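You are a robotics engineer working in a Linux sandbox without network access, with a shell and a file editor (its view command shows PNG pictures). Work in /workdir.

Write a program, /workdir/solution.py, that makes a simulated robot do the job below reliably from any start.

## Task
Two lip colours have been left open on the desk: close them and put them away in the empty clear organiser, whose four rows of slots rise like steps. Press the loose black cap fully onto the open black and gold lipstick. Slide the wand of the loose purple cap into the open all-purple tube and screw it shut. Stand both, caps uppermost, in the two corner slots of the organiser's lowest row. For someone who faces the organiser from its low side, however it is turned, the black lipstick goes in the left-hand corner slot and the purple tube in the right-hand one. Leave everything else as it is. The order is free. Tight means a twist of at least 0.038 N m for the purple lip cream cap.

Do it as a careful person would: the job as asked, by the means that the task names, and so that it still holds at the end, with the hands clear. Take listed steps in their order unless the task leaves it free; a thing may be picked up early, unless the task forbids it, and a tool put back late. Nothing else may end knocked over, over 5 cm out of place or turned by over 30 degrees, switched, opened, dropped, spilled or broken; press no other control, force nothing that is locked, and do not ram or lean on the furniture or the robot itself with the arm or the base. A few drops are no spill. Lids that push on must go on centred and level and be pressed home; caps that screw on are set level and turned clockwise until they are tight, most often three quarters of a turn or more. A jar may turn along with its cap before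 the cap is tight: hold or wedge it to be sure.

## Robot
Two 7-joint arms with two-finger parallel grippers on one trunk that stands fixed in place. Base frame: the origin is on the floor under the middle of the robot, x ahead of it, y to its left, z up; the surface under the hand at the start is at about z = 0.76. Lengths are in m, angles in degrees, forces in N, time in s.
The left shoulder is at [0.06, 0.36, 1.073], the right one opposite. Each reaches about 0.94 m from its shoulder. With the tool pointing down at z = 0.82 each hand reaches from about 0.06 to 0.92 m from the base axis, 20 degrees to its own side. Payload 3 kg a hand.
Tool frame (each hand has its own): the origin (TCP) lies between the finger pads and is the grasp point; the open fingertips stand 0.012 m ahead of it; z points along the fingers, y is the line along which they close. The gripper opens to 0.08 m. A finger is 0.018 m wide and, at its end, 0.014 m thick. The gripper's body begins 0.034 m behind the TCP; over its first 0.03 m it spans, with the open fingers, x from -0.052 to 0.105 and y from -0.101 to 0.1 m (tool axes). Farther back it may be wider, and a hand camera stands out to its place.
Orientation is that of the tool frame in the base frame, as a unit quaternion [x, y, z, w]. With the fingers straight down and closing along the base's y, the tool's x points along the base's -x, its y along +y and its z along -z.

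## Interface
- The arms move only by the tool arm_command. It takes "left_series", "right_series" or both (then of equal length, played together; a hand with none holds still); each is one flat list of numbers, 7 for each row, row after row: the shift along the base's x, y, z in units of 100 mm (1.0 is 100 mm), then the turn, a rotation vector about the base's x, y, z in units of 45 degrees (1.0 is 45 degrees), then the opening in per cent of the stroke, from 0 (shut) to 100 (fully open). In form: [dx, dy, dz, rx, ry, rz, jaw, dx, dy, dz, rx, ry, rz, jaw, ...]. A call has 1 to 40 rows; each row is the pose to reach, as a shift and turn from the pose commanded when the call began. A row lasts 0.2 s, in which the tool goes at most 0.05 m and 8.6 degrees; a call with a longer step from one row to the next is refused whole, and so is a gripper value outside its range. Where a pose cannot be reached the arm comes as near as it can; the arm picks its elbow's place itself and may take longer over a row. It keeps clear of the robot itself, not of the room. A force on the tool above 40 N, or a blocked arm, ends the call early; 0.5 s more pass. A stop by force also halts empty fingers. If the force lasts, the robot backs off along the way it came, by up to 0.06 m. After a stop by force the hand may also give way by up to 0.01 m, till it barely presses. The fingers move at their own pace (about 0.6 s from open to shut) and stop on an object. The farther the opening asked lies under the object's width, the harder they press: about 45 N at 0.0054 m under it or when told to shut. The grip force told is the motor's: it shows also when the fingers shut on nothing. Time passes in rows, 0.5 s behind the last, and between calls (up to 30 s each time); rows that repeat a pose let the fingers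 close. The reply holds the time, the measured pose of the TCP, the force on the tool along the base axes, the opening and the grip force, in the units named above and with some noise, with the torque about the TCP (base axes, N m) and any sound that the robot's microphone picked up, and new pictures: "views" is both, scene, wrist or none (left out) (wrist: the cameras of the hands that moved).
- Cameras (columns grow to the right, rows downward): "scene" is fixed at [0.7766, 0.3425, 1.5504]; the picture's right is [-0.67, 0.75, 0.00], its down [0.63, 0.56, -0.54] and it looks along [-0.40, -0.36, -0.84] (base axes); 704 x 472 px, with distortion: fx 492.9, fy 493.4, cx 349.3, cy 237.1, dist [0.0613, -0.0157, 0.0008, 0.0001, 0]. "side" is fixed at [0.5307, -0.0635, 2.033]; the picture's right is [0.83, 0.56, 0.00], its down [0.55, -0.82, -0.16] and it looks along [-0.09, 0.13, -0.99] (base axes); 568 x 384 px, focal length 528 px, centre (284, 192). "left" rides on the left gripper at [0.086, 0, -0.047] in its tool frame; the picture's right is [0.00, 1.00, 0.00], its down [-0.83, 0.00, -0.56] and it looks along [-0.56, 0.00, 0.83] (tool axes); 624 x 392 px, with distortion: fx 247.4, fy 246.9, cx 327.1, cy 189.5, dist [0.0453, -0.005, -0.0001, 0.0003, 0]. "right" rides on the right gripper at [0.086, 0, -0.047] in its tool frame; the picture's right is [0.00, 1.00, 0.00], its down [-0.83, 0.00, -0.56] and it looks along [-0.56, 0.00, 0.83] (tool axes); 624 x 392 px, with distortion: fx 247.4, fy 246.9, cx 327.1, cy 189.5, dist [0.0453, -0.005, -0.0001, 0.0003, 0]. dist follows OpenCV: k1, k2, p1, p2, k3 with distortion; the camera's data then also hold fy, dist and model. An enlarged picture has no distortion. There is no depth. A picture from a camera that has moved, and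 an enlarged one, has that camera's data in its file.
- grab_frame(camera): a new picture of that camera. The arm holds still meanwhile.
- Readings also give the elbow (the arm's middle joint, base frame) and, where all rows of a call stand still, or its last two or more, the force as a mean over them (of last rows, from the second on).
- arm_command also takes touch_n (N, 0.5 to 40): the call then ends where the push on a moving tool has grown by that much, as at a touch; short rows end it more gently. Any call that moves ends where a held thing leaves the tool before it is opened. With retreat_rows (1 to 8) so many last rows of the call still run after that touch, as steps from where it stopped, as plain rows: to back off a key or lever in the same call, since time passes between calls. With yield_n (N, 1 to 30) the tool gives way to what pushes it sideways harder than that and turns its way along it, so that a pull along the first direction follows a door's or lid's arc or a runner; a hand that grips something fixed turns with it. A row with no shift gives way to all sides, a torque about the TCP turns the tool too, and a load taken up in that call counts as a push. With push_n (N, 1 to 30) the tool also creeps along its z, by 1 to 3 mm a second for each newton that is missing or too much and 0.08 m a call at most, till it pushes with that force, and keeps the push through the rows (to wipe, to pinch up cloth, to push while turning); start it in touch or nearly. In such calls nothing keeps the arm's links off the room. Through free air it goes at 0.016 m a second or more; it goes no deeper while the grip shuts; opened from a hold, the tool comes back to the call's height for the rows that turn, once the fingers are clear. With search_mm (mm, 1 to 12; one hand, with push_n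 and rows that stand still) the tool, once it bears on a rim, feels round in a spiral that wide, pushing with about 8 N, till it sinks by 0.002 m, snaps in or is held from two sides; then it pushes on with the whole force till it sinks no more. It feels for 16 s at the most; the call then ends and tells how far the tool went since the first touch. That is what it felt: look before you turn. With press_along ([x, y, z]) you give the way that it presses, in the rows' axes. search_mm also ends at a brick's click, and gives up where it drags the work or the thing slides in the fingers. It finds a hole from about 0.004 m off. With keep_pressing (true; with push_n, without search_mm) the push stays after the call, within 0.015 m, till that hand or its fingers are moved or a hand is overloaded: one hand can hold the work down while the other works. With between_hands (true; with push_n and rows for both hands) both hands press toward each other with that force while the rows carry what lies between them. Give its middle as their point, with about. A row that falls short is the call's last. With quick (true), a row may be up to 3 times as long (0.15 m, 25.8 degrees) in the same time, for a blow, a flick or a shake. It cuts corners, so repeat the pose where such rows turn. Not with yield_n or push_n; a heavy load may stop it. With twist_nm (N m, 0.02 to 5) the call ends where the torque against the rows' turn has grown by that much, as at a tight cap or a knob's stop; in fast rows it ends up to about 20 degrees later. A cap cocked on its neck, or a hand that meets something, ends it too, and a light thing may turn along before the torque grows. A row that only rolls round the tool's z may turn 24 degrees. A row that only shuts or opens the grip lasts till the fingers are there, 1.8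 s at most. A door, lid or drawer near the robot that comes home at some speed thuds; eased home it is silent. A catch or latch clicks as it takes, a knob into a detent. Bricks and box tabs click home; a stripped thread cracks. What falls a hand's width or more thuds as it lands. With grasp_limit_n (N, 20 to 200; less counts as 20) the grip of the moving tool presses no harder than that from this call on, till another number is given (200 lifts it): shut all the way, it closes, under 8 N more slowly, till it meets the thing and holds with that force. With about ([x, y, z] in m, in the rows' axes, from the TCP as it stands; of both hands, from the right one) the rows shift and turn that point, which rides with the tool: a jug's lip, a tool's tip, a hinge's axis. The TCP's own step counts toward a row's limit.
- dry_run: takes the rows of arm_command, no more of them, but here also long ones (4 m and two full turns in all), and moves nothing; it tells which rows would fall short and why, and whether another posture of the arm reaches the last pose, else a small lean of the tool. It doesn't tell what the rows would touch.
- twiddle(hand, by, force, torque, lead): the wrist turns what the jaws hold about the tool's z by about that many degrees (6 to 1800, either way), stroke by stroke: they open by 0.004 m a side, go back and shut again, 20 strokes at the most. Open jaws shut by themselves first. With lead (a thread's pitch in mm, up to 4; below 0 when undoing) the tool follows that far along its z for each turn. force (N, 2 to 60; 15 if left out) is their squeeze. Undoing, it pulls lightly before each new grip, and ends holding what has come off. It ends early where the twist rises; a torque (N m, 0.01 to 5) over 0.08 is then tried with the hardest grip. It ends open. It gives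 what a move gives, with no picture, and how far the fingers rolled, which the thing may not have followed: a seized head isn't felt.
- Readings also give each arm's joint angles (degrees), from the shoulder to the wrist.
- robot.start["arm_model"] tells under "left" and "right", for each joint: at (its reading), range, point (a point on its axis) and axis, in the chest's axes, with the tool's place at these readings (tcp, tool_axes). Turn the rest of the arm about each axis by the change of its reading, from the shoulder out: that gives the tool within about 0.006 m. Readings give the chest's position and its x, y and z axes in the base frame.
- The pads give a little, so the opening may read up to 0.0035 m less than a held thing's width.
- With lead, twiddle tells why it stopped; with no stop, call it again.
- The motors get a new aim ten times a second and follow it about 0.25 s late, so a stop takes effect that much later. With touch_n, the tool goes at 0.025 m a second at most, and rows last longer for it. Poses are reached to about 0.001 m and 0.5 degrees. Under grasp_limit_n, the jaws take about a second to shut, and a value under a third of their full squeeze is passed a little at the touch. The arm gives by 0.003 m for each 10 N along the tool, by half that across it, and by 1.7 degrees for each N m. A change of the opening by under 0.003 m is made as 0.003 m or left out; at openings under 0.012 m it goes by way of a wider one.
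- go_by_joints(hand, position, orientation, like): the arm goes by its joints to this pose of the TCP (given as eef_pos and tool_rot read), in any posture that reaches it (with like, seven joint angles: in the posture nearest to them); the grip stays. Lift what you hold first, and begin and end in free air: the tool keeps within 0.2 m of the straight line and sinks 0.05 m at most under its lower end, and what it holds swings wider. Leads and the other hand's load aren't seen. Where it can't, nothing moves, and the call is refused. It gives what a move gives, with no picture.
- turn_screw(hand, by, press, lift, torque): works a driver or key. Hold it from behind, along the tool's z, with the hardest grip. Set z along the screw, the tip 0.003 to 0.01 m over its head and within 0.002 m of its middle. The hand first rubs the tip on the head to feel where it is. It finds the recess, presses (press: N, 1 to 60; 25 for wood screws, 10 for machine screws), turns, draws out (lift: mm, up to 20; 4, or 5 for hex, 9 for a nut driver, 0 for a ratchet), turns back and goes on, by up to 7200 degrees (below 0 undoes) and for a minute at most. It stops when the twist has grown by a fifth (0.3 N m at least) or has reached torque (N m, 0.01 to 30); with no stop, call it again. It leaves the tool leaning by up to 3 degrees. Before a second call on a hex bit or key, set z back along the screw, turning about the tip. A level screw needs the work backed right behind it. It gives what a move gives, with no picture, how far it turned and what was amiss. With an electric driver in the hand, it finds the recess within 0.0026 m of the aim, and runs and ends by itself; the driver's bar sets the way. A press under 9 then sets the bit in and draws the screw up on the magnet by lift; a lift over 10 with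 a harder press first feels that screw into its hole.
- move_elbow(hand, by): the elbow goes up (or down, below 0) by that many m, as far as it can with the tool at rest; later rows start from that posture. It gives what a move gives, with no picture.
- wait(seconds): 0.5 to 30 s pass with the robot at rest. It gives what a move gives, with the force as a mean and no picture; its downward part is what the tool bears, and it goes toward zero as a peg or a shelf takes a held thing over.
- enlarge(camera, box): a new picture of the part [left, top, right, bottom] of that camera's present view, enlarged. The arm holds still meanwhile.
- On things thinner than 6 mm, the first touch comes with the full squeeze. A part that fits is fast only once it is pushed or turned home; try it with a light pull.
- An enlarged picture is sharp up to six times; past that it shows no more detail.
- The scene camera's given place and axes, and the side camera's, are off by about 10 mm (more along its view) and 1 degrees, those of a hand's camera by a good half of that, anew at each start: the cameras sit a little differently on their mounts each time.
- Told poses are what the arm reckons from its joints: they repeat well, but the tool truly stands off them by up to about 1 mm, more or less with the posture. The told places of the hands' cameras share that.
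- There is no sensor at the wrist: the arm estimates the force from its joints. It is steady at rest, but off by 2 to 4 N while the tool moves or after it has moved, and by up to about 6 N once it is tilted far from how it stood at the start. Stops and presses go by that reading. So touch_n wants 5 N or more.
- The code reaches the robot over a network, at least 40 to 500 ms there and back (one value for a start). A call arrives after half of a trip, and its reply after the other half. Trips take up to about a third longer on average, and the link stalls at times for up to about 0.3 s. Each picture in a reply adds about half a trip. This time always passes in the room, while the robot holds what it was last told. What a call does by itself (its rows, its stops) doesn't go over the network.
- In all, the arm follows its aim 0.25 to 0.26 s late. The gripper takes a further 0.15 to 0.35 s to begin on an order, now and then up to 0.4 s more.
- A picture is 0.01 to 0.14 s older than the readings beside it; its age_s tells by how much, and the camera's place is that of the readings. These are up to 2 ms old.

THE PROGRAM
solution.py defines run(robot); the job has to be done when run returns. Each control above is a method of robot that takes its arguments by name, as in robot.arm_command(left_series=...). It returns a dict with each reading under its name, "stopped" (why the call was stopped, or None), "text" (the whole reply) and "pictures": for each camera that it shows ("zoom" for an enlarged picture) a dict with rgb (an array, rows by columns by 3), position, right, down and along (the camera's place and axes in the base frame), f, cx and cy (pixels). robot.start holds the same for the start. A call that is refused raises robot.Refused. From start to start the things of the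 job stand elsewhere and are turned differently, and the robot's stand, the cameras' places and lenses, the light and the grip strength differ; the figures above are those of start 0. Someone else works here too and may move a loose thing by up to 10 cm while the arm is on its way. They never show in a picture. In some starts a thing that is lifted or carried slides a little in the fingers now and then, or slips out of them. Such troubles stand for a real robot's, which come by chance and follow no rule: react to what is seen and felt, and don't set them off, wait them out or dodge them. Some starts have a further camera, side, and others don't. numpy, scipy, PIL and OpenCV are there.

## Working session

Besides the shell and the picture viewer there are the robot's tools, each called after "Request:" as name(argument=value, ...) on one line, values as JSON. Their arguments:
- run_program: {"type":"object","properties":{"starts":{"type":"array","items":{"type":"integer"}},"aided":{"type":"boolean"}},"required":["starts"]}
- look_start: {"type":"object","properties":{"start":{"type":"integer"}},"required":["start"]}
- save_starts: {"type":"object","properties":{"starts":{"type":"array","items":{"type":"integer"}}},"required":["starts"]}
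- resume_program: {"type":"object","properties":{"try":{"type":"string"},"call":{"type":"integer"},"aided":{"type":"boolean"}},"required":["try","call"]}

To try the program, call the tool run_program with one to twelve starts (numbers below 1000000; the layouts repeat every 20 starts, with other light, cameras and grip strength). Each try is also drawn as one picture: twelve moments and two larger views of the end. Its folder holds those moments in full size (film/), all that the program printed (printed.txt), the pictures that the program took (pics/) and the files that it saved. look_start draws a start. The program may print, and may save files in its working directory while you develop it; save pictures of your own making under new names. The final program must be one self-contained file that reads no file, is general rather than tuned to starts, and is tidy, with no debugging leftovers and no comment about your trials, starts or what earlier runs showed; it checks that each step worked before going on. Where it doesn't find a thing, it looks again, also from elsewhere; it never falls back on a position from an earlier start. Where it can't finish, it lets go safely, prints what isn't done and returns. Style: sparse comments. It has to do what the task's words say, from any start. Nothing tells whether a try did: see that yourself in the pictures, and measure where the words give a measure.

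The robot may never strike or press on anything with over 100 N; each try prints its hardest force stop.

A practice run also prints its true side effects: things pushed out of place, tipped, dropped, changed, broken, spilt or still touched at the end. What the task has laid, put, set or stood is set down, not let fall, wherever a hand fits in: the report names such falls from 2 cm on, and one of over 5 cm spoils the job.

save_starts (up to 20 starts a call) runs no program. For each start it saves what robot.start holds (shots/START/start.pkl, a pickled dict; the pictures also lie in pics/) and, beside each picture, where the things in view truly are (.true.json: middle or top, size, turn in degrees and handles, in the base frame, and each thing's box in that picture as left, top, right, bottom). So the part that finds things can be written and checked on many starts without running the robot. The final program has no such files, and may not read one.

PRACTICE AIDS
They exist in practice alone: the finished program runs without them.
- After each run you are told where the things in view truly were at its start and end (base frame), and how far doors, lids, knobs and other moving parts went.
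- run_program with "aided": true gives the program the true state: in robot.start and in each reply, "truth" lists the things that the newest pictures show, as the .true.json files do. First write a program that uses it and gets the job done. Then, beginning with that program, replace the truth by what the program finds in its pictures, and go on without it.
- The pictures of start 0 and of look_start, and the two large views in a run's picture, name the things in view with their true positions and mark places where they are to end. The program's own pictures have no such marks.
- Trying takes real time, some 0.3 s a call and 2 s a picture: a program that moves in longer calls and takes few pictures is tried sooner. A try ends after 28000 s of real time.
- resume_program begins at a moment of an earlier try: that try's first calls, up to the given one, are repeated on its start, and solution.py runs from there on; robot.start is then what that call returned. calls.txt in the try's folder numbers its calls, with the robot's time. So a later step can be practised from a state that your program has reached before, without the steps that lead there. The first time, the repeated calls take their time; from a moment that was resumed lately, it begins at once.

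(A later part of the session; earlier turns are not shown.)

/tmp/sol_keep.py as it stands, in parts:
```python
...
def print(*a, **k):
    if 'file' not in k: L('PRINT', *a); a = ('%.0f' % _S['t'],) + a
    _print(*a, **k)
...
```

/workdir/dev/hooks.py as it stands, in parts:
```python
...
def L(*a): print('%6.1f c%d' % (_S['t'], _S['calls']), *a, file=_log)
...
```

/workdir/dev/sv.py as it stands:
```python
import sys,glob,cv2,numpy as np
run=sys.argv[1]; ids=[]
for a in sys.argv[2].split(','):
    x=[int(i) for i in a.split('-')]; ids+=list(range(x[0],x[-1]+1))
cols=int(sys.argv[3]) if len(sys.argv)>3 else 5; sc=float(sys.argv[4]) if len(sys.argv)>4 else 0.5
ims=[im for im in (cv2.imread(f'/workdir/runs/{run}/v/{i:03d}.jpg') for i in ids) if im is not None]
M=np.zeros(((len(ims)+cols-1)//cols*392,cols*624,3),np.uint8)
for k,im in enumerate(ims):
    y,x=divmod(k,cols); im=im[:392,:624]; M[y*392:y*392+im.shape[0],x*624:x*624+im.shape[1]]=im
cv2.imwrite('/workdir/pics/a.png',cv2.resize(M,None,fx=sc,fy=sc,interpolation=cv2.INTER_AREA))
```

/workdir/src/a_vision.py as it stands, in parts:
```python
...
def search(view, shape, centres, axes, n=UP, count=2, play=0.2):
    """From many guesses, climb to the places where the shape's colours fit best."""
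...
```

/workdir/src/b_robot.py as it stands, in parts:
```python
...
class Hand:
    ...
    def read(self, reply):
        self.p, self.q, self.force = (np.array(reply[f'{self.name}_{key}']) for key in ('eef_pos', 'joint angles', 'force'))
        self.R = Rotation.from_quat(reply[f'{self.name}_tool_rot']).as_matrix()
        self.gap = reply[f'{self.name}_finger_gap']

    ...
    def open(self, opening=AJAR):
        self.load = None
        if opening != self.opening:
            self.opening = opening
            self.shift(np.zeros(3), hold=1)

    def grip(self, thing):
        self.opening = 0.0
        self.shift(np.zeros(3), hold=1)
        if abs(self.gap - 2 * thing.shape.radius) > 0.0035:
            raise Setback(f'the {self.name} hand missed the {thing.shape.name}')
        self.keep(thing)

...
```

Request:
run_program(starts=[0,2,3,4,5,7], aided=true)

```text
start 0: the program ran to its end; ended at 503 s after 379 calls; force stops 0; side effects: none; picture: runs/023_start0/film.png
truly, at the start (base frame, m): black lipstick middle [0.602, 0.287, 0.773], turned 72.0 degrees; front row first slot top [0.653, 0.092, 0.763], turned -90.0 degrees; purple lip cream middle [0.487, -0.07, 0.768], turned -90.0 degrees; front row sixth slot top [0.652, -0.033, 0.763], turned -90.0 degrees; black lipstick sleeve middle [0.602, 0.287, 0.8], turned to -0.0 degrees (shut 0.0, open 360.0); black lipstick cap middle [0.5, 0.23, 0.784], turned -90.0 degrees; black lipstick bullet middle [0.602, 0.287, 0.799], slid to -0.0 (shut 0.0, open 0.011); purple lip cream cap middle [0.457, -0.17, 0.768], turned -90.0 degrees; highlighter middle [0.7, 0.276, 0.767], turned 87.0 degrees; highlighter middle [0.706, 0.25, 0.767], turned 82.0 degrees; highlighter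 middle [0.695, 0.302, 0.767], turned 92.0 degrees; pink-cap lip gloss cap middle [0.734, -0.29, 0.767], turned 86.0 degrees; short pink black-cap lip gloss cap middle [0.747, -0.273, 0.768], turned 83.0 degrees; crusted white lip tint cap middle [0.761, -0.234, 0.766], turned 82.0 degrees; crusted cream lip oil cap middle [0.759, -0.215, 0.768], turned 81.0 degrees; frosted-cap lip tint cap middle [0.753, -0.308, 0.769], turned 86.0 degrees
truly, at the end (base frame, m): black lipstick middle [0.652, 0.092, 0.776], turned 73.0 degrees; front row first slot top [0.653, 0.092, 0.763], turned -90.0 degrees; purple lip cream middle [0.652, -0.032, 0.8], turned 45.0 degrees; front row sixth slot top [0.653, -0.033, 0.763], turned -90.0 degrees; sponge middle [0.62, 0.42, 0.773]; highlighter middle [0.695, 0.302, 0.767], turned 92.0 degrees; flower-cap lip gloss cap middle [0.7, -0.377, 0.767], turned 15.0 degrees; highlighter middle [0.7, 0.276, 0.767], turned 87.0 degrees; pale pink lemon-print lip gloss cap middle [0.691, -0.436, 0.769], turned 76.0 degrees; pink-cap lip gloss cap middle [0.734, -0.29, 0.767], turned 86.0 degrees; highlighter middle [0.706, 0.25, 0.767], turned 82.0 degrees; flower-cap lip gloss middle [0.706, -0.399, 0.767], turned 15.0 degrees; coral and pink lip tint middle [0.72, -0.385, 0.768], turned -161.0 degrees; frosted-cap lip tint cap middle [0.753, -0.308, 0.769], turned 86.0 degrees; pale pink lemon-print lip gloss middle [0.711, -0.441, 0.769], turned 76.0 degrees; short pink black-cap lip gloss cap middle [0.747, -0.273, 0.768], turned 83.0 degrees
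truly, parts that move: black lipstick sleeve turns from 0 (shut) to 360 (open) degrees: -0 at the start, -0 to -0 on the way, -0 at the end; black lipstick bullet slides from 0 (shut) to 11 (open) mm: -0 at the start, -0 to -0 on the way, -0 at the end; white earphone case lid turns from 0 (shut) to 115 (open) degrees: -0 at the start, -0 to -0 on the way, -0 at the end
28 INJECT move black cap [-0.03  0.01  0.  ]
39 black lipstick: the black cap is not where it was
60 INJECT drop black cap [0.5  0.23 0.89]
63 black lipstick: the black cap slipped out of the left hand
112 black lipstick: the black cap had to be moved to a free place first
191 INJECT drop closed lipstick [0.6  0.29 0.91]
194 black lipstick: the closed lipstick slipped out of the left hand
308 purple lip cream: the open tube is not where it was
503 Both are closed and stand in their slots.

start 2: the program ran to its end; ended at 404 s after 275 calls; force stops 0; side effects: lip lavender/cap was dropped, not set down; lip lavender was dropped, not set down; picture: runs/023_start2/film.png
truly, at the start (base frame, m): black lipstick middle [0.613, 0.146, 0.773], turned 16.0 degrees; front row first slot top [0.703, 0.143, 0.763], turned -90.0 degrees; purple lip cream middle [0.537, -0.02, 0.768], turned -90.0 degrees; front row sixth slot top [0.703, 0.018, 0.763], turned -90.0 degrees; black lipstick cap middle [0.55, 0.28, 0.784], turned -90.0 degrees; highlighter middle [0.744, 0.352, 0.767], turned 92.0 degrees; sponge middle [0.67, 0.47, 0.773]; highlighter middle [0.75, 0.326, 0.767], turned 87.0 degrees; black lipstick sleeve middle [0.613, 0.146, 0.8], turned to -0.0 degrees (shut 0.0, open 360.0); highlighter middle [0.756, 0.3, 0.767], turned 82.0 degrees; black lipstick bullet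 middle [0.613, 0.146, 0.799], slid to -0.0 (shut 0.0, open 0.011); green highlighter cap middle [0.79, 0.353, 0.767], turned 92.0 degrees; purple lip cream cap middle [0.507, -0.12, 0.768], turned -90.0 degrees; pink highlighter cap middle [0.796, 0.323, 0.767], turned 87.0 degrees; yellow highlighter cap middle [0.801, 0.293, 0.767], turned 82.0 degrees; small white dish middle [0.83, 0.47, 0.775], turned -90.0 degrees
truly, at the end (base frame, m): black lipstick middle [0.613, 0.146, 0.773], turned 16.0 degrees; front row first slot top [0.703, 0.142, 0.763], turned -90.0 degrees; purple lip cream middle [0.703, 0.018, 0.8], turned -135.0 degrees; front row sixth slot top [0.703, 0.017, 0.763], turned -90.0 degrees; black lipstick cap middle [0.623, 0.181, 0.77], turned -5.0 degrees; black lipstick sleeve middle [0.613, 0.146, 0.8], turned to -0.0 degrees (shut 0.0, open 360.0); black lipstick bullet middle [0.613, 0.146, 0.799], slid to -0.0 (shut 0.0, open 0.011); sponge middle [0.67, 0.47, 0.773]; highlighter middle [0.744, 0.352, 0.767], turned 92.0 degrees; pale pink lemon-print lip gloss cap middle [0.741, -0.386, 0.769], turned 76.0 degrees; highlighter middle [0.75, 0.326, 0.767], turned 87.0 degrees; highlighter middle [0.756, 0.3, 0.767], turned 82.0 degrees; flower-cap lip gloss cap middle [0.75, -0.327, 0.767], turned 16.0 degrees; flower-cap lip gloss middle [0.756, -0.348, 0.767], turned 16.0 degrees; coral and pink lip tint middle [0.77, -0.335, 0.768], turned -161.0 degrees; pale pink lemon-print lip gloss middle [0.761, -0.391, 0.769], turned 76.0 degrees
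truly, parts that move: black lipstick sleeve turns from 0 (shut) to 360 (open) degrees: -0 at the start, -0 to -0 on the way, -0 at the end; black lipstick bullet slides from 0 (shut) to 11 (open) mm: -0 at the start, -0 to -0 on the way, -0 at the end
53 black lipstick: the black cap slipped out of the left hand
61 INJECT move black cap [-0.07  0.    0.  ]
61 black lipstick: neither hand gets at the black cap
61 black lipstick: neither hand gets at the black cap
61 black lipstick: neither hand gets at the black cap
61 black lipstick: neither hand gets at the black cap
89 INJECT drop purple cap [ 0.5  -0.12  0.92]
93 purple lip cream: the purple cap slipped out of the right hand
178 INJECT drop open tube [ 0.49 -0.01  0.98]
181 purple lip cream: the open tube slipped out of the right hand
395 black lipstick: neither hand gets at the black cap
395 black lipstick: neither hand gets at the black cap
395 black lipstick: neither hand gets at the black cap
395 black lipstick: neither hand gets at the black cap
404 Not done: black lipstick

start 3: the program ran to its end; ended at 601 s after 465 calls; force stops 0; side effects: none; picture: runs/023_start3/film.png
truly, at the start (base frame, m): black lipstick middle [0.664, 0.184, 0.773], turned 133.0 degrees; front row first slot top [0.703, 0.093, 0.763], turned -90.0 degrees; purple lip cream middle [0.537, -0.07, 0.768], turned -90.0 degrees; front row sixth slot top [0.703, -0.032, 0.763], turned -90.0 degrees; purple lip cream cap middle [0.507, -0.17, 0.768], turned -90.0 degrees; black lipstick cap middle [0.55, 0.23, 0.784], turned -90.0 degrees; black lipstick sleeve middle [0.664, 0.184, 0.8], turned to -0.0 degrees (shut 0.0, open 360.0); black lipstick bullet middle [0.664, 0.184, 0.799], slid to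 -0.0 (shut 0.0, open 0.011); sponge middle [0.67, 0.42, 0.773]; highlighter middle [0.744, 0.302, 0.767], turned 92.0 degrees; highlighter middle [0.75, 0.276, 0.767], turned 87.0 degrees; highlighter middle [0.756, 0.25, 0.767], turned 82.0 degrees; pink-cap lip gloss cap middle [0.784, -0.29, 0.767], turned 86.0 degrees; flower-cap lip gloss cap middle [0.75, -0.377, 0.767], turned 16.0 degrees; frosted-cap lip tint cap middle [0.803, -0.308, 0.769], turned 86.0 degrees; short pink black-cap lip gloss cap middle [0.798, -0.272, 0.768], turned 83.0 degrees
truly, at the end (base frame, m): black lipstick middle [0.703, 0.092, 0.776], turned 147.0 degrees; front row first slot top [0.703, 0.092, 0.763], turned -90.0 degrees; purple lip cream middle [0.703, -0.033, 0.8], turned 115.0 degrees; front row sixth slot top [0.703, -0.033, 0.763], turned -90.0 degrees; sponge middle [0.67, 0.42, 0.773]; pale pink lemon-print lip gloss cap middle [0.741, -0.436, 0.769], turned 76.0 degrees; highlighter middle [0.744, 0.302, 0.767], turned 92.0 degrees; highlighter middle [0.75, 0.276, 0.767], turned 87.0 degrees; flower-cap lip gloss cap middle [0.75, -0.377, 0.767], turned 16.0 degrees; highlighter middle [0.756, 0.25, 0.767], turned 82.0 degrees; flower-cap lip gloss middle [0.756, -0.398, 0.767], turned 16.0 degrees; pale pink lemon-print lip gloss middle [0.761, -0.441, 0.769], turned 76.0 degrees; coral and pink lip tint middle [0.77, -0.385, 0.768], turned -161.0 degrees; pink-cap lip gloss cap middle [0.784, -0.29, 0.767], turned 86.0 degrees; silver-cap lip gloss cap middle [0.777, -0.493, 0.768], turned 24.0 degrees; coral and pink lip tint cap middle [0.776, -0.402, 0.768], turned -161.0 degrees
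truly, parts that move: black lipstick sleeve turns from 0 (shut) to 360 (open) degrees: -0 at the start, -0 to -0 on the way, -0 at the end; black lipstick bullet slides from 0 (shut) to 11 (open) mm: -0 at the start, -0 to -0 on the way, -0 at the end; white earphone case lid turns from 0 (shut) to 115 (open) degrees: -0 at the start, -0 to -0 on the way, -0 at the end
104 INJECT move purple cap [-0.03 -0.05  0.  ]
114 purple lip cream: the purple cap is not where it was
142 purple lip cream: the purple cap slipped out of the right hand
165 INJECT drop purple cap [ 0.46 -0.05  0.77]
169 purple lip cream: the purple cap slipped out of the right hand
225 purple lip cream: the purple cap had to be moved to a free place first
236 INJECT drop purple cap [0.46 0.04 0.78]
239 purple lip cream: the purple cap slipped out of the right hand
321 purple lip cream: the open tube slipped out of the right hand
600 Both are closed and stand in their slots.

start 4: the program ran to its end; ended at 659 s after 395 calls; force stops 0; side effects: none; picture: runs/023_start4/film.png
truly, at the start (base frame, m): black lipstick middle [0.593, 0.252, 0.773], turned 131.0 degrees; front row first slot top [0.703, 0.093, 0.763], turned -90.0 degrees; purple lip cream middle [0.537, -0.07, 0.768], turned -90.0 degrees; front row sixth slot top [0.703, -0.032, 0.763], turned -90.0 degrees; purple lip cream cap middle [0.507, -0.17, 0.768], turned -90.0 degrees; black lipstick cap middle [0.55, 0.23, 0.784], turned -90.0 degrees; black lipstick sleeve middle [0.593, 0.252, 0.8], turned to -0.0 degrees (shut 0.0, open 360.0); pink-cap lip gloss cap middle [0.784, -0.29, 0.767], turned 86.0 degrees; black lipstick bullet middle [0.593, 0.252, 0.799], slid to -0.0 (shut 0.0, open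 0.011); flower-cap lip gloss cap middle [0.75, -0.377, 0.767], turned 16.0 degrees; frosted-cap lip tint cap middle [0.803, -0.308, 0.769], turned 86.0 degrees; short pink black-cap lip gloss cap middle [0.798, -0.272, 0.768], turned 83.0 degrees; long red black-cap lip gloss cap middle [0.815, -0.258, 0.768], turned 83.0 degrees; crusted white lip tint cap middle [0.811, -0.234, 0.766], turned 82.0 degrees; coral and pink lip tint middle [0.77, -0.385, 0.768], turned -161.0 degrees; flower-cap lip gloss middle [0.756, -0.398, 0.767], turned 16.0 degrees
truly, at the end (base frame, m): black lipstick middle [0.703, 0.092, 0.776], turned 131.0 degrees; front row first slot top [0.703, 0.092, 0.763], turned -90.0 degrees; purple lip cream middle [0.702, -0.033, 0.8], turned 51.0 degrees; front row sixth slot top [0.703, -0.033, 0.763], turned -90.0 degrees; sponge middle [0.67, 0.42, 0.773]; pale pink lemon-print lip gloss cap middle [0.741, -0.436, 0.769], turned 76.0 degrees; highlighter middle [0.744, 0.302, 0.767], turned 92.0 degrees; highlighter middle [0.75, 0.276, 0.767], turned 87.0 degrees; flower-cap lip gloss cap middle [0.75, -0.377, 0.767], turned 16.0 degrees; flower-cap lip gloss middle [0.756, -0.398, 0.767], turned 16.0 degrees; highlighter middle [0.756, 0.25, 0.767], turned 82.0 degrees; pale pink lemon-print lip gloss middle [0.761, -0.441, 0.769], turned 76.0 degrees; coral and pink lip tint middle [0.77, -0.385, 0.768], turned -161.0 degrees; pink-cap lip gloss cap middle [0.784, -0.29, 0.767], turned 86.0 degrees; silver-cap lip gloss cap middle [0.777, -0.493, 0.768], turned 24.0 degrees; coral and pink lip tint cap middle [0.776, -0.402, 0.768], turned -161.0 degrees
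truly, parts that move: black lipstick sleeve turns from 0 (shut) to 360 (open) degrees: -0 at the start, -0 to -0 on the way, -0 at the end; black lipstick bullet slides from 0 (shut) to 11 (open) mm: -0 at the start, -0 to -0 on the way, -0 at the end; white earphone case lid turns from 0 (shut) to 115 (open) degrees: -0 at the start, -0 to -0 on the way, -0 at the end
39 INJECT move black cap [-0.02 -0.03  0.  ]
54 black lipstick: the black cap is not where it was
410 INJECT drop closed tube [0.53 0.06 1.  ]
416 purple lip cream: the closed tube slipped out of the left hand
448 purple lip cream: neither hand gets at the closed tube
478 purple lip cream: neither hand gets at the closed tube
509 purple lip cream: neither hand gets at the closed tube
540 purple lip cream: neither hand gets at the closed tube
659 Both are closed and stand in their slots.

start 5: the program ran to its end; ended at 547 s after 428 calls; force stops 0; side effects: none; picture: runs/023_start5/film.png
truly, at the start (base frame, m): black lipstick middle [0.404, 0.213, 0.773], turned 80.0 degrees; front row first slot top [0.653, 0.142, 0.763], turned -90.0 degrees; purple lip cream middle [0.487, -0.02, 0.768], turned -90.0 degrees; front row sixth slot top [0.653, 0.017, 0.763], turned -90.0 degrees; black lipstick cap middle [0.5, 0.28, 0.784], turned -90.0 degrees; black lipstick sleeve middle [0.404, 0.213, 0.8], turned to -0.0 degrees (shut 0.0, open 360.0); black lipstick bullet middle [0.404, 0.213, 0.799], slid to -0.0 (shut 0.0, open 0.011); sponge middle [0.62, 0.47, 0.773]; highlighter middle [0.695, 0.352, 0.767], turned 92.0 degrees; highlighter middle [0.7, 0.326, 0.767], turned 87.0 degrees; highlighter middle [0.706, 0.3, 0.767], turned 82.0 degrees; purple lip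 cream cap middle [0.457, -0.12, 0.768], turned -90.0 degrees; green highlighter cap middle [0.74, 0.353, 0.767], turned 92.0 degrees; pink highlighter cap middle [0.746, 0.323, 0.767], turned 87.0 degrees; yellow highlighter cap middle [0.751, 0.293, 0.767], turned 82.0 degrees; pink-cap lip gloss cap middle [0.734, -0.24, 0.767], turned 86.0 degrees
truly, at the end (base frame, m): black lipstick middle [0.652, 0.143, 0.776], turned 80.0 degrees; front row first slot top [0.653, 0.142, 0.763], turned -90.0 degrees; purple lip cream middle [0.653, 0.018, 0.8], turned -89.0 degrees; front row sixth slot top [0.653, 0.017, 0.763], turned -90.0 degrees; sponge middle [0.62, 0.47, 0.773]; highlighter middle [0.695, 0.352, 0.767], turned 92.0 degrees; pale pink lemon-print lip gloss cap middle [0.691, -0.386, 0.769], turned 76.0 degrees; highlighter middle [0.7, 0.326, 0.767], turned 87.0 degrees; flower-cap lip gloss cap middle [0.7, -0.327, 0.767], turned 15.0 degrees; highlighter middle [0.706, 0.3, 0.767], turned 82.0 degrees; flower-cap lip gloss middle [0.706, -0.349, 0.767], turned 15.0 degrees; black lipstick cap middle [0.652, 0.143, 0.808], turned 80.0 degrees; black lipstick sleeve middle [0.652, 0.143, 0.803], turned to -0.0 degrees (shut 0.0, open 360.0); coral and pink lip tint middle [0.72, -0.335, 0.768], turned -161.0 degrees; black lipstick bullet middle [0.652, 0.143, 0.802], slid to -0.0 (shut 0.0, open 0.011); pale pink lemon-print lip gloss middle [0.711, -0.391, 0.769], turned 76.0 degrees
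truly, parts that move: black lipstick sleeve turns from 0 (shut) to 360 (open) degrees: -0 at the start, -0 to -0 on the way, -0 at the end; black lipstick bullet slides from 0 (shut) to 11 (open) mm: -0 at the start, -0 to -0 on the way, -0 at the end; white earphone case lid turns from 0 (shut) to 115 (open) degrees: -0 at the start, -0 to -0 on the way, -0 at the end
39 INJECT drop black cap [0.5  0.28 0.8 ]
42 black lipstick: the black cap slipped out of the left hand
71 INJECT drop black cap [0.53 0.28 0.86]
74 black lipstick: the black cap slipped out of the left hand
134 black lipstick: the black cap had to be moved to a free place first
136 INJECT move black cap [-0.03  0.04  0.  ]
147 black lipstick: the black cap is not where it was
177 black lipstick: the black cap slipped out of the right hand
338 purple lip cream: the open tube is not where it was
371 purple lip cream: the open tube slipped out of the right hand
547 Both are closed and stand in their slots.

start 7: the program ran to its end; ended at 419 s after 323 calls; force stops 0; side effects: none; picture: runs/023_start7/film.png
truly, at the start (base frame, m): black lipstick middle [0.495, 0.061, 0.773], turned 17.0 degrees; front row first slot top [0.703, 0.093, 0.763], turned -90.0 degrees; purple lip cream middle [0.537, -0.07, 0.768], turned -90.0 degrees; front row sixth slot top [0.703, -0.032, 0.763], turned -90.0 degrees; black lipstick cap middle [0.55, 0.23, 0.784], turned -90.0 degrees; flower-cap lip gloss cap middle [0.75, -0.377, 0.767], turned 16.0 degrees; pink-cap lip gloss cap middle [0.784, -0.29, 0.767], turned 86.0 degrees; frosted-cap lip tint cap middle [0.803, -0.308, 0.769], turned 86.0 degrees; short pink black-cap lip gloss cap middle [0.798, -0.272, 0.768], turned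 83.0 degrees; coral and pink lip tint middle [0.77, -0.385, 0.768], turned -161.0 degrees; pale pink lemon-print lip gloss cap middle [0.741, -0.436, 0.769], turned 76.0 degrees; flower-cap lip gloss middle [0.756, -0.398, 0.767], turned 16.0 degrees; long red black-cap lip gloss cap middle [0.815, -0.258, 0.768], turned 83.0 degrees; crusted white lip tint cap middle [0.811, -0.234, 0.766], turned 82.0 degrees; purple lip cream cap middle [0.507, -0.17, 0.768], turned -90.0 degrees; pink-cap lip gloss middle [0.812, -0.292, 0.767], turned 86.0 degrees
truly, at the end (base frame, m): black lipstick middle [0.702, 0.093, 0.776], turned 18.0 degrees; front row first slot top [0.703, 0.092, 0.763], turned -90.0 degrees; purple lip cream middle [0.703, -0.032, 0.8], turned -19.0 degrees; front row sixth slot top [0.703, -0.033, 0.763], turned -90.0 degrees; sponge middle [0.67, 0.42, 0.773]; highlighter middle [0.744, 0.302, 0.767], turned 92.0 degrees; flower-cap lip gloss cap middle [0.75, -0.377, 0.767], turned 16.0 degrees; highlighter middle [0.75, 0.276, 0.767], turned 87.0 degrees; pale pink lemon-print lip gloss cap middle [0.741, -0.436, 0.769], turned 76.0 degrees; pink-cap lip gloss cap middle [0.784, -0.29, 0.767], turned 86.0 degrees; highlighter middle [0.756, 0.25, 0.767], turned 82.0 degrees; flower-cap lip gloss middle [0.756, -0.398, 0.767], turned 16.0 degrees; coral and pink lip tint middle [0.77, -0.385, 0.768], turned -161.0 degrees; frosted-cap lip tint cap middle [0.803, -0.308, 0.769], turned 86.0 degrees; pale pink lemon-print lip gloss middle [0.761, -0.441, 0.769], turned 76.0 degrees; short pink black-cap lip gloss cap middle [0.798, -0.272, 0.768], turned 83.0 degrees
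truly, parts that move: black lipstick sleeve turns from 0 (shut) to 360 (open) degrees: -0 at the start, -0 to -0 on the way, -0 at the end; black lipstick bullet slides from 0 (shut) to 11 (open) mm: -0 at the start, -0 to -0 on the way, -0 at the end; white earphone case lid turns from 0 (shut) to 115 (open) degrees: -0 at the start, -0 to -0 on the way, -0 at the end; top left drawer unit drawer slides from 0 (shut) to 485 (open) mm: -0 at the start, -0 to -0 on the way, -0 at the end
27 INJECT move black cap [-0.03 -0.02  0.  ]
37 black lipstick: the black cap is not where it was
85 INJECT drop closed lipstick [0.49 0.06 0.82]
88 black lipstick: the closed lipstick slipped out of the left hand
113 INJECT drop closed lipstick [0.49 0.06 0.82]
116 black lipstick: the closed lipstick slipped out of the left hand
226 purple lip cream: the open tube is not where it was
419 Both are closed and stand in their slots.
```

```bash
cd /workdir; grep -v "   \. 1 [lr]" runs/023_start2/dev.log | awk '/c[0-9]+ >> take_over/{n++} n>=2' | cut -c1-200 | head -70; grep -n "PRINT\|heard" runs/023_start2/dev.log | cut -c1-260
```

```text
 318.7 c208 >> take_over 
 323.1 c209    . 11 l [ 530.4   70.2 1008.6] g 0.0356 Fl [0.3, 1.4, -1.3] Fr [1.0, -2.1, 3.2] j7 -81.7 _fcall<move<embrace<take_over
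 323.1 c210 look 49 l measure
 323.1 c211   truth purple lip cream cap ([0.504, 0.024, 0.964], 0.0, 50)
 323.1 c211 look 50 r measure
 323.1 c211   best closed tube p[481.3 -15.6 926.4] a[0.382, 0.668, 0.639] q0.78/0.95 others 0.75 0.75 0.75 0.75 0.75 0.74 0.74 0.74 0.75 0.75
 325.5 c212    . 3 l [524.1  59.6 998.4] g 0.0356 Fl [0.3, 3.5, -1.2] Fr [0.7, -2.1, 3.2] j7 -82.5 _fcall<move<settle<embrace<take_over
 327.7 c213    . 7 l [515.   43.3 982.9] g 0.0356 Fl [-0.2, 2.2, -1.6] Fr [0.3, -1.3, 3.5] j7 -83.6 _fcall<move<creep<embrace<take_over
 328.9 c214    . 2 l [514.9  43.1 982.9] g 0.0356 Fl [0.2, 2.0, -1.7] Fr [0.2, -1.3, 3.4] j7 -83.0 _fcall<move<settle<embrace<take_over
 330.4 c215    . 2 l [514.8  43.1 982.9] g 0.0162 Fl [0.1, 1.6, -1.5] Fr [-0.1, -1.1, 3.0] j7 -83.0 _fcall<grip<take_over
 330.4 c215   keep left closed tube p[-0.2  0.  88.1] a[0.004, -0.0, -1.0] q1.00/0.00
 331.9 c216    . 2 r [492.5  -5.2 944.2] g 0.0358 Fl [0.4, 1.7, -1.8] Fr [-0.6, -1.1, 3.6] j7 62.5 _fcall<open<take_over
 333.7 c217    . 5 r [499.2 -54.1 951.1] g 0.0358 Fl [0.3, 2.4, -0.8] Fr [0.0, -1.6, 1.7] j7 63.4 _fcall<back_off<take_over
 335.0 c218    . 3 l [ 525.7   63.2 1001.2] g 0.0162 Fl [0.1, 1.2, -3.2] Fr [-0.1, -2.0, 1.6] j7 -82.4 _fcall<back_off<take_over
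 335.0 c218 >> put_away purple lip cream
 339.3 c219    . 17 r [ 479.6 -342.7  950.5] g 0.0358 Fl [0.1, 1.8, -1.8] Fr [1.1, -1.4, 0.5] j7 0.5 _fcall<move<travel<park<make_way
 340.4 c220    . 2 r [ 480.9 -343.   949.7] g 0.0358 Fl [0.0, 1.9, -1.9] Fr [0.5, -1.2, 2.0] j7 1.2 _fcall<move<travel<park<make_way
 343.7 c221    . 12 l [702.3  16.8 936.9] g 0.0162 Fl [-0.2, 0.4, -1.0] Fr [0.0, -0.6, 0.7] j7 25.5 _fcall<move<travel<put_away
 345.0 c222    . 3 l [701.7  17.6 896.1] g 0.0162 Fl [-1.7, 0.8, -0.9] Fr [-0.3, -0.2, 0.9] j7 25.1 _fcall<move<travel<put_away
 345.0 c223   truth purple lip cream ([0.701, 0.017, 0.845], -135.0, 0)
 345.0 c223   truth purple lip cream cap ([0.701, 0.017, 0.867], 87.0, 0)
 345.0 c223 look 51 l check_load
 345.0 c223   best closed tube p[701.2  17.3 808.6] a[-0.013, 0.004, 1.0] q0.91/0.92 others 0.84 0.82 0.43
 345.0 c223   keep left closed tube p[ 0.7 -0.  87.5] a[0.01, 0.0, -1.0] q1.00/0.00
 345.0 c224 look 52 l refresh
 345.0 c224   best organiser p[740.   80.  760.1] a[1.0, -0.002, 0.0] q1.00/0.99 others 0.99 0.89 0.99 0.96 0.86 0.58 0.99 0.88 0.99
 347.2 c225    . 2 l [704.5  17.7 896.6] g 0.0162 Fl [-0.5, 0.1, -1.4] Fr [-0.3, -0.1, 1.0] j7 24.7 _fcall<move<settle<put_away
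 348.4 c226    . 2 l [704.2  17.6 888.9] g 0.0162 Fl [-1.9, 1.6, 0.4] Fr [-0.3, -0.1, 1.0] j7 24.5 _fcall<move<creep<put_away
 358.8 c237 << feed False
 360.1 c238    . 3 l [704.1  17.8 857. ] g 0.0162 Fl [-1.0, 1.2, -1.3] Fr [-0.2, 0.0, 0.9] j7 24.6 _fcall<move<creep<put_away
 369.5 c248 << feed True
 371.1 c249    . 2 l [704.2  17.8 849.4] g 0.0362 Fl [0.1, 0.1, -0.5] Fr [-0.4, -0.1, 1.1] j7 24.6 _fcall<open<put_away
 373.0 c250    . 6 l [704.2  17.8 904.2] g 0.0362 Fl [-0.8, -0.1, -2.6] Fr [0.1, 0.3, 0.6] j7 24.9 _fcall<put_away
 373.0 c251   truth front row first slot ([0.703, 0.142, 0.763], -90.0, None)
 373.0 c251   truth purple lip cream ([0.703, 0.018, 0.8], -135.0, 0)
 373.0 c251   truth front row sixth slot ([0.703, 0.017, 0.763], -90.0, None)
 373.0 c251   truth purple lip cream cap ([0.703, 0.018, 0.821], 86.0, 0)
 373.0 c251 look 53 l refresh
 373.0 c251   best closed tube p[702.8  17.8 763.4] a[-0.009, -0.002, 1.0] q0.72/0.94 others 0.68 0.61
 376.2 c252    . 10 l [480.3 340.3 949.6] g 0.0362 Fl [-0.5, 1.1, -1.4] Fr [1.3, 0.2, 0.3] j7 6.2 _fcall<move<travel<park<make_way
 377.4 c253    . 2 l [479.8 340.3 950.9] g 0.0362 Fl [-0.4, 1.6, -1.2] Fr [1.4, 0.5, 0.8] j7 7.0 _fcall<move<travel<park<make_way
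 379.1 c254    . 2 r [ 480.6 -343.   949.9] g 0.08 Fl [-0.6, 1.7, -1.1] Fr [1.4, 0.5, 0.6] j7 1.2 _fcall<open<lookouts<review
 381.9 c255    . 9 r [ 619.4  -19.6 1020.2] g 0.08 Fl [-1.7, 1.6, -1.1] Fr [0.7, 0.5, 0.7] j7 35.1 _fcall<move<travel<lookouts<review
 383.1 c256    . 2 r [ 620.3  -21.  1019.9] g 0.08 Fl [-1.8, 1.5, -1.4] Fr [0.6, 0.6, -0.5] j7 34.9 _fcall<move<travel<lookouts<review
 383.1 c257 look 54 r lookouts
 383.1 c258 look 55 r refresh
 383.1 c258   best open lipstick p[612.6 145.2 760. ] a[0.001, 0.005, 1.0] q0.72/0.95 others 0.69 0.69
 383.1 c259 look 56 r refresh
 383.1 c259   best organiser p[739.9  79.7 759.7] a[1.0, -0.001, -0.0] q1.00/0.96 others 0.96 0.96 0.53 0.96 0.96 0.53 0.58 0.47 0.16
 383.1 c260 look 57 r refresh
 383.1 c260   best closed tube p[701.8  17.  763.2] a[-0.001, -0.0, 1.0] q0.74/0.96 others 0.71 0.71
 383.1 c260 >> locate_organiser
 383.1 c260 >> locate black lipstick
 387.5 c261    . 9 r [ 480.  -329.5  950.1] g 0.08 Fl [-1.7, 0.3, -0.9] Fr [0.9, -0.3, 0.0] j7 2.1 _fcall<move<travel<park<make_way
 388.6 c262    . 2 r [ 480.1 -329.4  950. ] g 0.08 Fl [-1.6, -0.1, -0.8] Fr [0.8, -0.1, -0.1] j7 2.4 _fcall<move<travel<park<make_way
 390.2 c263    . 2 l [479.7 340.2 950.8] g 0.08 Fl [-1.6, 0.2, -0.9] Fr [0.7, -0.1, -0.2] j7 7.0 _fcall<open<lookouts<locate
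 392.7 c264    . 5 l [ 520.3  199.7 1020.8] g 0.08 Fl [0.6, 0.5, -0.6] Fr [0.1, -0.2, 0.2] j7 10.1 _fcall<move<travel<lookouts<locate
 394.6 c265    . 2 l [ 520.4  200.  1019. ] g 0.08 Fl [0.7, -0.4, -0.9] Fr [0.1, -0.1, 0.2] j7 10.4 _fcall<move<travel<lookouts<locate
 394.6 c266 look 58 l lookouts
 394.6 c267 look 59 l scan
 394.6 c267   best black cap p[623.2 157.3 769.4] a[0.079, 0.997, -0.003] q0.70/1.00 others 0.03 0.05 0.03 0.68 0.70 0.09
 394.6 c267 >> present black cap
 394.6 c267 >> grasp right black cap 
 394.6 c267 >> grasp left black cap 
 394.6 c267 >> grasp right black cap 
 394.6 c267 PRINT black lipstick: neither hand gets at the black cap
 394.6 c267 >> recover
 394.6 c267 >> locate_organiser
 394.6 c267 >> locate black lipstick
 394.6 c268 look 60 l lookouts
62:  52.9 c45 PRINT black lipstick: the black cap slipped out of the left hand
77:  61.0 c52 PRINT INJECT move black cap [-0.07  0.    0.  ]
80:  61.0 c52 PRINT black lipstick: neither hand gets at the black cap
91:  61.0 c54 PRINT black lipstick: neither hand gets at the black cap
102:  61.0 c56 PRINT black lipstick: neither hand gets at the black cap
113:  61.0 c58 PRINT black lipstick: neither hand gets at the black cap
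137:  88.8 c73 PRINT INJECT drop purple cap [ 0.5  -0.12  0.92]
138:  91.4 c74    . 9 r [495.4 -51.9 932.2] g 0.0318 Fl [0.1, 0.4, -1.4] Fr [-1.8, 0.4, 3.4] j7 49.1 move<travel<present heard: thud
140:  93.2 c75 PRINT purple lip cream: the purple cap slipped out of the right hand
222: 177.9 c132 PRINT INJECT drop open tube [ 0.49 -0.01  0.98]
223: 179.6 c133    . 3 r [493.2  -5.2 944.6] g 0.0318 Fl [-0.4, 1.2, -2.8] Fr [-1.1, -1.4, 3.9] j7 62.5 move<travel<present heard: thud
225: 181.3 c134 PRINT purple lip cream: the open tube slipped out of the right hand
430: 394.6 c267 PRINT black lipstick: neither hand gets at the black cap
441: 394.6 c269 PRINT black lipstick: neither hand gets at the black cap
452: 394.6 c271 PRINT black lipstick: neither hand gets at the black cap
463: 394.6 c273 PRINT black lipstick: neither hand gets at the black cap
469: 403.6 c275 PRINT Not done: black lipstick
```

```bash
cd /workdir; awk '/INJECT drop closed tube/{n++} n>=1' runs/023_start4/dev.log | grep -v "   \. " | cut -c1-200 | head -90
```

```text
 410.0 c242 PRINT INJECT drop closed tube [0.53 0.06 1.  ]
 416.2 c244 PRINT purple lip cream: the closed tube slipped out of the left hand
 416.2 c244 >> recover
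 420.5 c246 >> locate_organiser
 420.5 c246 >> locate purple lip cream
 432.4 c252   truth purple lip cream ([0.704, -0.032, 0.8], 51.0, 0)
 432.4 c252   truth purple lip cream cap ([0.704, -0.032, 0.821], 2.0, 0)
 432.4 c252 look 46 r lookouts
 439.4 c256 look 47 l lookouts
 447.9 c261 look 48 r lookouts
 447.9 c262 look 49 r scan
 447.9 c262   best closed tube p[705.  -33.6 760.1] a[0.001, 0.002, 1.0] q0.69/0.94 others 0.65 0.12 0.15 0.05
 447.9 c262   best closed tube p[702.8 -33.2 862.3] a[0.076, -0.009, -0.997] q0.96/0.88 others 0.83 0.83 0.84 0.84 0.17 0.66 0.58 0.20
 447.9 c263 look 50 r scan
 447.9 c263   best purple cap p[737.5 -35.4 768.5] a[-0.999, 0.05, 0.002] q0.30/0.29 others 0.09 0.08 0.01
 447.9 c263   best purple cap p[711.9 -34.6 852.7] a[-0.297, 0.046, -0.954] q0.54/0.58 others 0.10 0.31 0.20 0.15 0.18 0.17 0.15 0.12
 447.9 c264 look 51 r scan
 447.9 c264   best purple cap p[737.2 -35.8 768.6] a[-0.998, 0.065, 0.0] q0.30/0.29 others 0.09 0.08 0.01
 447.9 c264   best purple cap p[678.3 -28.1 827.2] a[-0.467, -0.006, 0.884] q0.42/0.66 others 0.20 0.27 0.12 0.17 0.12 0.12 0.16 0.09
 447.9 c265 look 52 r scan
 447.9 c265   best purple cap p[778.4 -44.2 768.4] a[-0.993, 0.121, 0.005] q0.22/0.24 others 0.05 0.05 0.03
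 447.9 c265   best purple cap p[743.2 -35.5 808.2] a[-0.612, -0.022, 0.791] q0.65/0.92 others 0.59 0.15 0.50 0.12 0.20 0.18 0.18 0.22
 447.9 c266 look 53 r scan
 447.9 c266   best open tube p[710.9 -34.1 760.4] a[0.002, -0.0, 1.0] q0.36/0.50 others 0.18 0.07 0.11 0.12 0.03
 447.9 c266   best open tube p[706.4 -33.6 859.1] a[-0.051, 0.004, -0.999] q0.52/0.74 others 0.25 0.38 0.26 0.39 0.25 0.37 0.39 0.15
 447.9 c267 look 54 r scan
 447.9 c267   best open tube p[710.3 -34.  760.2] a[-0.004, -0.001, 1.0] q0.37/0.45 others 0.17 0.07 0.05 0.10 0.12 0.07
 447.9 c267   best open tube p[697.3 -32.5 865.6] a[0.618, -0.095, -0.78] q0.89/0.92 others 0.24 0.33 0.24 0.36 0.82 0.26 0.24 0.31
 447.9 c267 >> present closed tube
 447.9 c267 >> grasp right closed tube 
 447.9 c267 >> grasp right closed tube 
 447.9 c267 >> grasp left closed tube 
 447.9 c267 PRINT purple lip cream: neither hand gets at the closed tube
 447.9 c267 >> recover
 460.3 c268 >> locate_organiser
 460.3 c268 >> locate purple lip cream
 464.1 c271 look 55 r lookouts
 469.3 c274 look 56 l lookouts
 478.1 c279 look 57 r lookouts
 478.1 c280 look 58 r scan
 478.1 c280   best closed tube p[705.2 -34.  760.2] a[0.001, 0.003, 1.0] q0.69/0.94 others 0.65 0.15 0.16 0.13 0.04
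 478.1 c280   best closed tube p[706.2 -33.9 858.6] a[0.062, -0.008, -0.998] q0.97/0.92 others 0.88 0.89 0.89 0.89 0.60 0.39 0.45 0.30
 478.1 c281 look 59 r scan
 478.1 c281   best purple cap p[737.5 -38.7 768.5] a[-0.989, 0.146, -0.003] q0.31/0.26 others 0.08 0.07 0.00
 478.1 c281   best purple cap p[698.8 -33.6 788.8] a[-0.466, 0.027, 0.885] q0.70/0.66 others 0.46 0.20 0.13 0.14 0.12 0.14 0.10 0.12
 478.1 c282 look 60 r scan
 478.1 c282   best purple cap p[737.5 -38.7 768.5] a[-0.989, 0.149, -0.0] q0.30/0.29 others 0.09 0.07 0.03
 478.1 c282   best purple cap p[703.6 -34.1 778. ] a[-0.119, 0.037, 0.992] q0.37/0.46 others 0.09 0.10 0.12 0.10 0.13 0.00 0.17 0.17
 478.1 c283 look 61 r scan
 478.1 c283   best purple cap p[778.8 -43.7 768.5] a[-0.996, 0.094, -0.0] q0.22/0.35 others 0.05 0.05 0.08
 478.1 c283   best purple cap p[705.3 -34.2 824.4] a[0.038, 0.012, 0.999] q0.39/0.59 others 0.15 0.08 0.23 0.16 0.21 0.21 0.21 0.16
 478.1 c284 look 62 r scan
 478.1 c284   best open tube p[710.5 -34.5 760.3] a[0.0, 0.005, 1.0] q0.37/0.44 others 0.16 0.06 0.10 0.12 0.04
 478.1 c284   best open tube p[715.5 -34.7 850.6] a[-0.319, 0.026, -0.947] q0.56/0.69 others 0.39 0.24 0.25 0.27 0.16 0.38 0.25 0.14
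 478.1 c285 look 63 r scan
 478.1 c285   best open tube p[710.4 -34.5 760.4] a[0.01, -0.0, 1.0] q0.36/0.45 others 0.16 0.07 0.09 0.11 0.06
 478.1 c285   best open tube p[721.1 -35.5 837.3] a[0.606, -0.104, -0.789] q0.65/0.70 others 0.24 0.33 0.38 0.26 0.22 0.45 0.32 0.38
 478.1 c286 look 64 r scan
 478.1 c286   best open tube p[710.4 -34.3 760.3] a[0.001, 0.0, 1.0] q0.36/0.43 others 0.15 0.07 0.05 0.11 0.10 0.08
 478.1 c286   best open tube p[710.2 -34.1 856.6] a[-0.27, 0.017, -0.963] q0.57/0.61 others 0.25 0.35 0.20 0.17 0.08 0.03 0.18 0.34
 478.1 c286 >> present closed tube
 478.1 c286 >> grasp right closed tube 
 478.1 c286 >> grasp right closed tube 
 478.1 c286 >> grasp left closed tube 
 478.1 c286 PRINT purple lip cream: neither hand gets at the closed tube
 478.1 c286 >> recover
 492.4 c287 >> locate_organiser
 492.4 c287 >> locate purple lip cream
 496.0 c290 look 65 r lookouts
 501.0 c293 look 66 l lookouts
 509.1 c298 look 67 r lookouts
 509.1 c299 look 68 r scan
 509.1 c299   best closed tube p[705.2 -33.7 760. ] a[0.005, 0.002, 1.0] q0.69/0.98 others 0.67 0.15 0.11 0.04
 509.1 c299   best closed tube p[704.  -33.4 861.2] a[0.07, -0.009, -0.997] q0.97/0.92 others 0.86 0.83 0.89 0.83 0.68 0.84 0.84 0.31
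 509.1 c300 look 69 r scan
 509.1 c300   best purple cap p[737.6 -35.6 768.5] a[-0.999, 0.053, -0.0] q0.30/0.28 others 0.08 0.08 0.00
 509.1 c300   best purple cap p[705.2 -33.9 825. ] a[0.021, 0.013, 1.0] q0.39/0.64 others 0.25 0.18 0.15 0.10 0.09 0.14 0.11 0.12
 509.1 c301 look 70 r scan
 509.1 c301   best purple cap p[737.6 -35.6 768.7] a[-0.998, 0.055, -0.009] q0.30/0.28 others 0.08 0.07 0.01
 509.1 c301   best purple cap p[687.9 -32.3 809.5] a[-0.467, 0.025, 0.884] q0.66/0.68 others 0.34 0.15 0.20 0.07 0.13 0.45 0.12 0.17
 509.1 c302 look 71 r scan
 509.1 c302   best purple cap p[745.7 -35.8 768.4] a[0.997, -0.078, 0.003] q0.23/0.23 others 0.05 0.04 0.04
 509.1 c302   best purple cap p[750.3 -40.3 799.5] a[-0.606, 0.162, 0.779] q0.65/0.95 others 0.61 0.21 0.15 0.20 0.18 0.20 0.18 0.24
 509.1 c303 look 72 r scan
 509.1 c303   best open tube p[710.8 -34.1 760.3] a[0.001, 0.002, 1.0] q0.36/0.45 others 0.16 0.07 0.12 0.10 0.05
 509.1 c303   best open tube p[707.3 -33.8 833.6] a[-0.002, 0.0, -1.0] q0.50/0.77 others 0.32 0.22 0.23 0.36 0.32 0.20 0.38 0.15
 509.1 c304 look 73 r scan
 509.1 c304   best open tube p[711.  -34.1 760.4] a[0.004, -0.0, 1.0] q0.36/0.46 others 0.17 0.07 0.04 0.10 0.10 0.07
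 509.1 c304   best open tube p[703.2 -33.3 836.7] a[0.05, -0.005, -0.999] q0.53/0.68 others 0.23 0.34 0.33 0.20 0.36 0.21 0.21 0.29
 509.1 c305 look 74 r scan
```

```bash
cd /workdir; for d in runs/0{14,15,16,17,18,21,22,23}_start*; do [ -f $d/dev.log ] || continue; python3 - $d <<'E'
import sys,re
d=sys.argv[1]; L=open(d+'/dev.log').read().split('\n'); grip={}; inj=-99
for i,l in enumerate(L):
    m=re.match(r' *([\d.]+) c\d+ ',l)
    if not m: continue
    t=float(m[1])
    g=re.search(r'\. +\d+ ([lr]) .*[ <]grip<',l)
    if g: grip[g[1]]=t
    if 'INJECT drop' in l: inj=t
    s=re.search(r'PRINT .*: the (.*) slipped out of the (\w+)',l)
    if s and t-inj>8:
        prev=[x for x in L[:i] if '   . ' in x][-1]
        print(d[5:],s[1],s[2],'t',t,'since grip %.0f'%(t-grip.get(s[2][0],0)),re.sub(r'Fl.*j7 \S+','',prev)[12:150])
E
done
```

```text
018_start6 black cap left t 50.4 since grip 3   . 4 l [354.6 118.9 890.7] g 0.0  move<travel<join heard: thud stopped in row 4 (left hand): the held thing left the tool; the commanded 
021_start6 purple cap left t 159.1 since grip 17    . 4 r [406.8 -69.1 800.1] g 0.036  move<grasp<present heard: thud stopped in row 4 (left hand): the held thing left the tool; the comma
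021_start6 open tube right t 297.4 since grip 7    . go_by_joints r [ 442.1 -110.   934.3] g 0.0  swing<travel<present heard: thud stopped (right hand): the held thing left the tool; the
022_start18 open tube right t 158.3 since grip 4    . 4 r [ 471.9 -119.7  922.3] g 0.0  move<travel<present heard: thud stopped in row 4 (right hand): the held thing left the tool; the co
023_start2 black cap left t 52.9 since grip 3   . 4 l [614.7 145.3 887.5] g 0.0  _fcall<move<travel<join stopped in row 4 (left hand): the held thing left the tool; the commanded pose 
023_start3 purple cap right t 141.9 since grip 9    . 2 r [492.8  -5.5 943.9] g 0.0  _fcall<move<travel<present heard: thud stopped in row 1 (right hand): the held thing left the tool; th
023_start3 open tube right t 321.4 since grip 11    . go_by_joints r [449.8 -62.5 918.3] g 0.0  _fcall<swing<travel<present heard: thud stopped (right hand): the held thing left the tool;
023_start5 black cap right t 177.3 since grip 5    . 15 r [491.9   5.3 940.2] g 0.0  _fcall<move<travel<present heard: thud stopped in row 14 (right hand): the held thing left the tool; 
023_start5 open tube right t 370.6 since grip 6    . go_by_joints r [437.2 -59.1 921.6] g 0.0  _fcall<swing<travel<present heard: thud stopped (right hand): the held thing left the tool;
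```

```bash
cd /workdir; grep -n "look\|>> " runs/022_start13/dev.log | awk '{printf "%s %s %s %s | ", $4,$5,$6,$7}' | cut -c1-1800; python3 dev/sv.py 022_start13 33-36 2 1
```

```text
look 0 l prepare | look 1 l scan | look 2 l scan | look 3 l scan | look 4 r prepare | look 5 r scan | look 6 r scan | >> locate_organiser   | . 5 l [479.6 | . 2 l [480.5 | . 6 r [ | . 2 r [ | look 7 r lookouts | look 8 r locate_organiser | look 9 r locate_organiser | >> locate black lipstick | >> grasp left black | look 10 l refresh | look 11 l refresh | >> join black lipstick | look 12 l refresh | look 13 l check_load | >> enter   | >> line_up   | look 14 l measure | >> press black lipstick | >> put_away black lipstick | look 15 l check_load | look 16 l refresh | look 17 l refresh | >> locate_organiser   | >> locate purple lip | >> present purple cap | >> grasp right purple | look 18 r refresh | look 19 r refresh | look 20 r check_load | >> take_over   | look 21 l measure | look 22 r measure | >> present open tube | >> grasp right open | look 23 r refresh | look 24 r refresh | look 25 r check_load | >> join purple lip | look 26 l check_load | >> enter   | >> line_up   | look 27 l measure | look 28 r measure | look 29 l measure | look 30 r measure | >> enter   | >> line_up   | look 31 l measure | look 32 r measure | >> screw purple lip | look 33 l measure | look 34 r measure | >> take_over   | look 35 l measure | look 36 r measure | >> put_away purple lip | look 37 l check_load | look 38 l refresh | look 39 l refresh | . 10 l [480.1 | . 2 l [481. | . 2 r [ | . 11 r [ | . 2 r [ | look 40 r lookouts | look 41 r refresh | look 42 r refresh | look 43 r refresh | >> locate_organiser   | >> locate black lipstick | >> locate_organiser   | >> locate purple lip | 
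```

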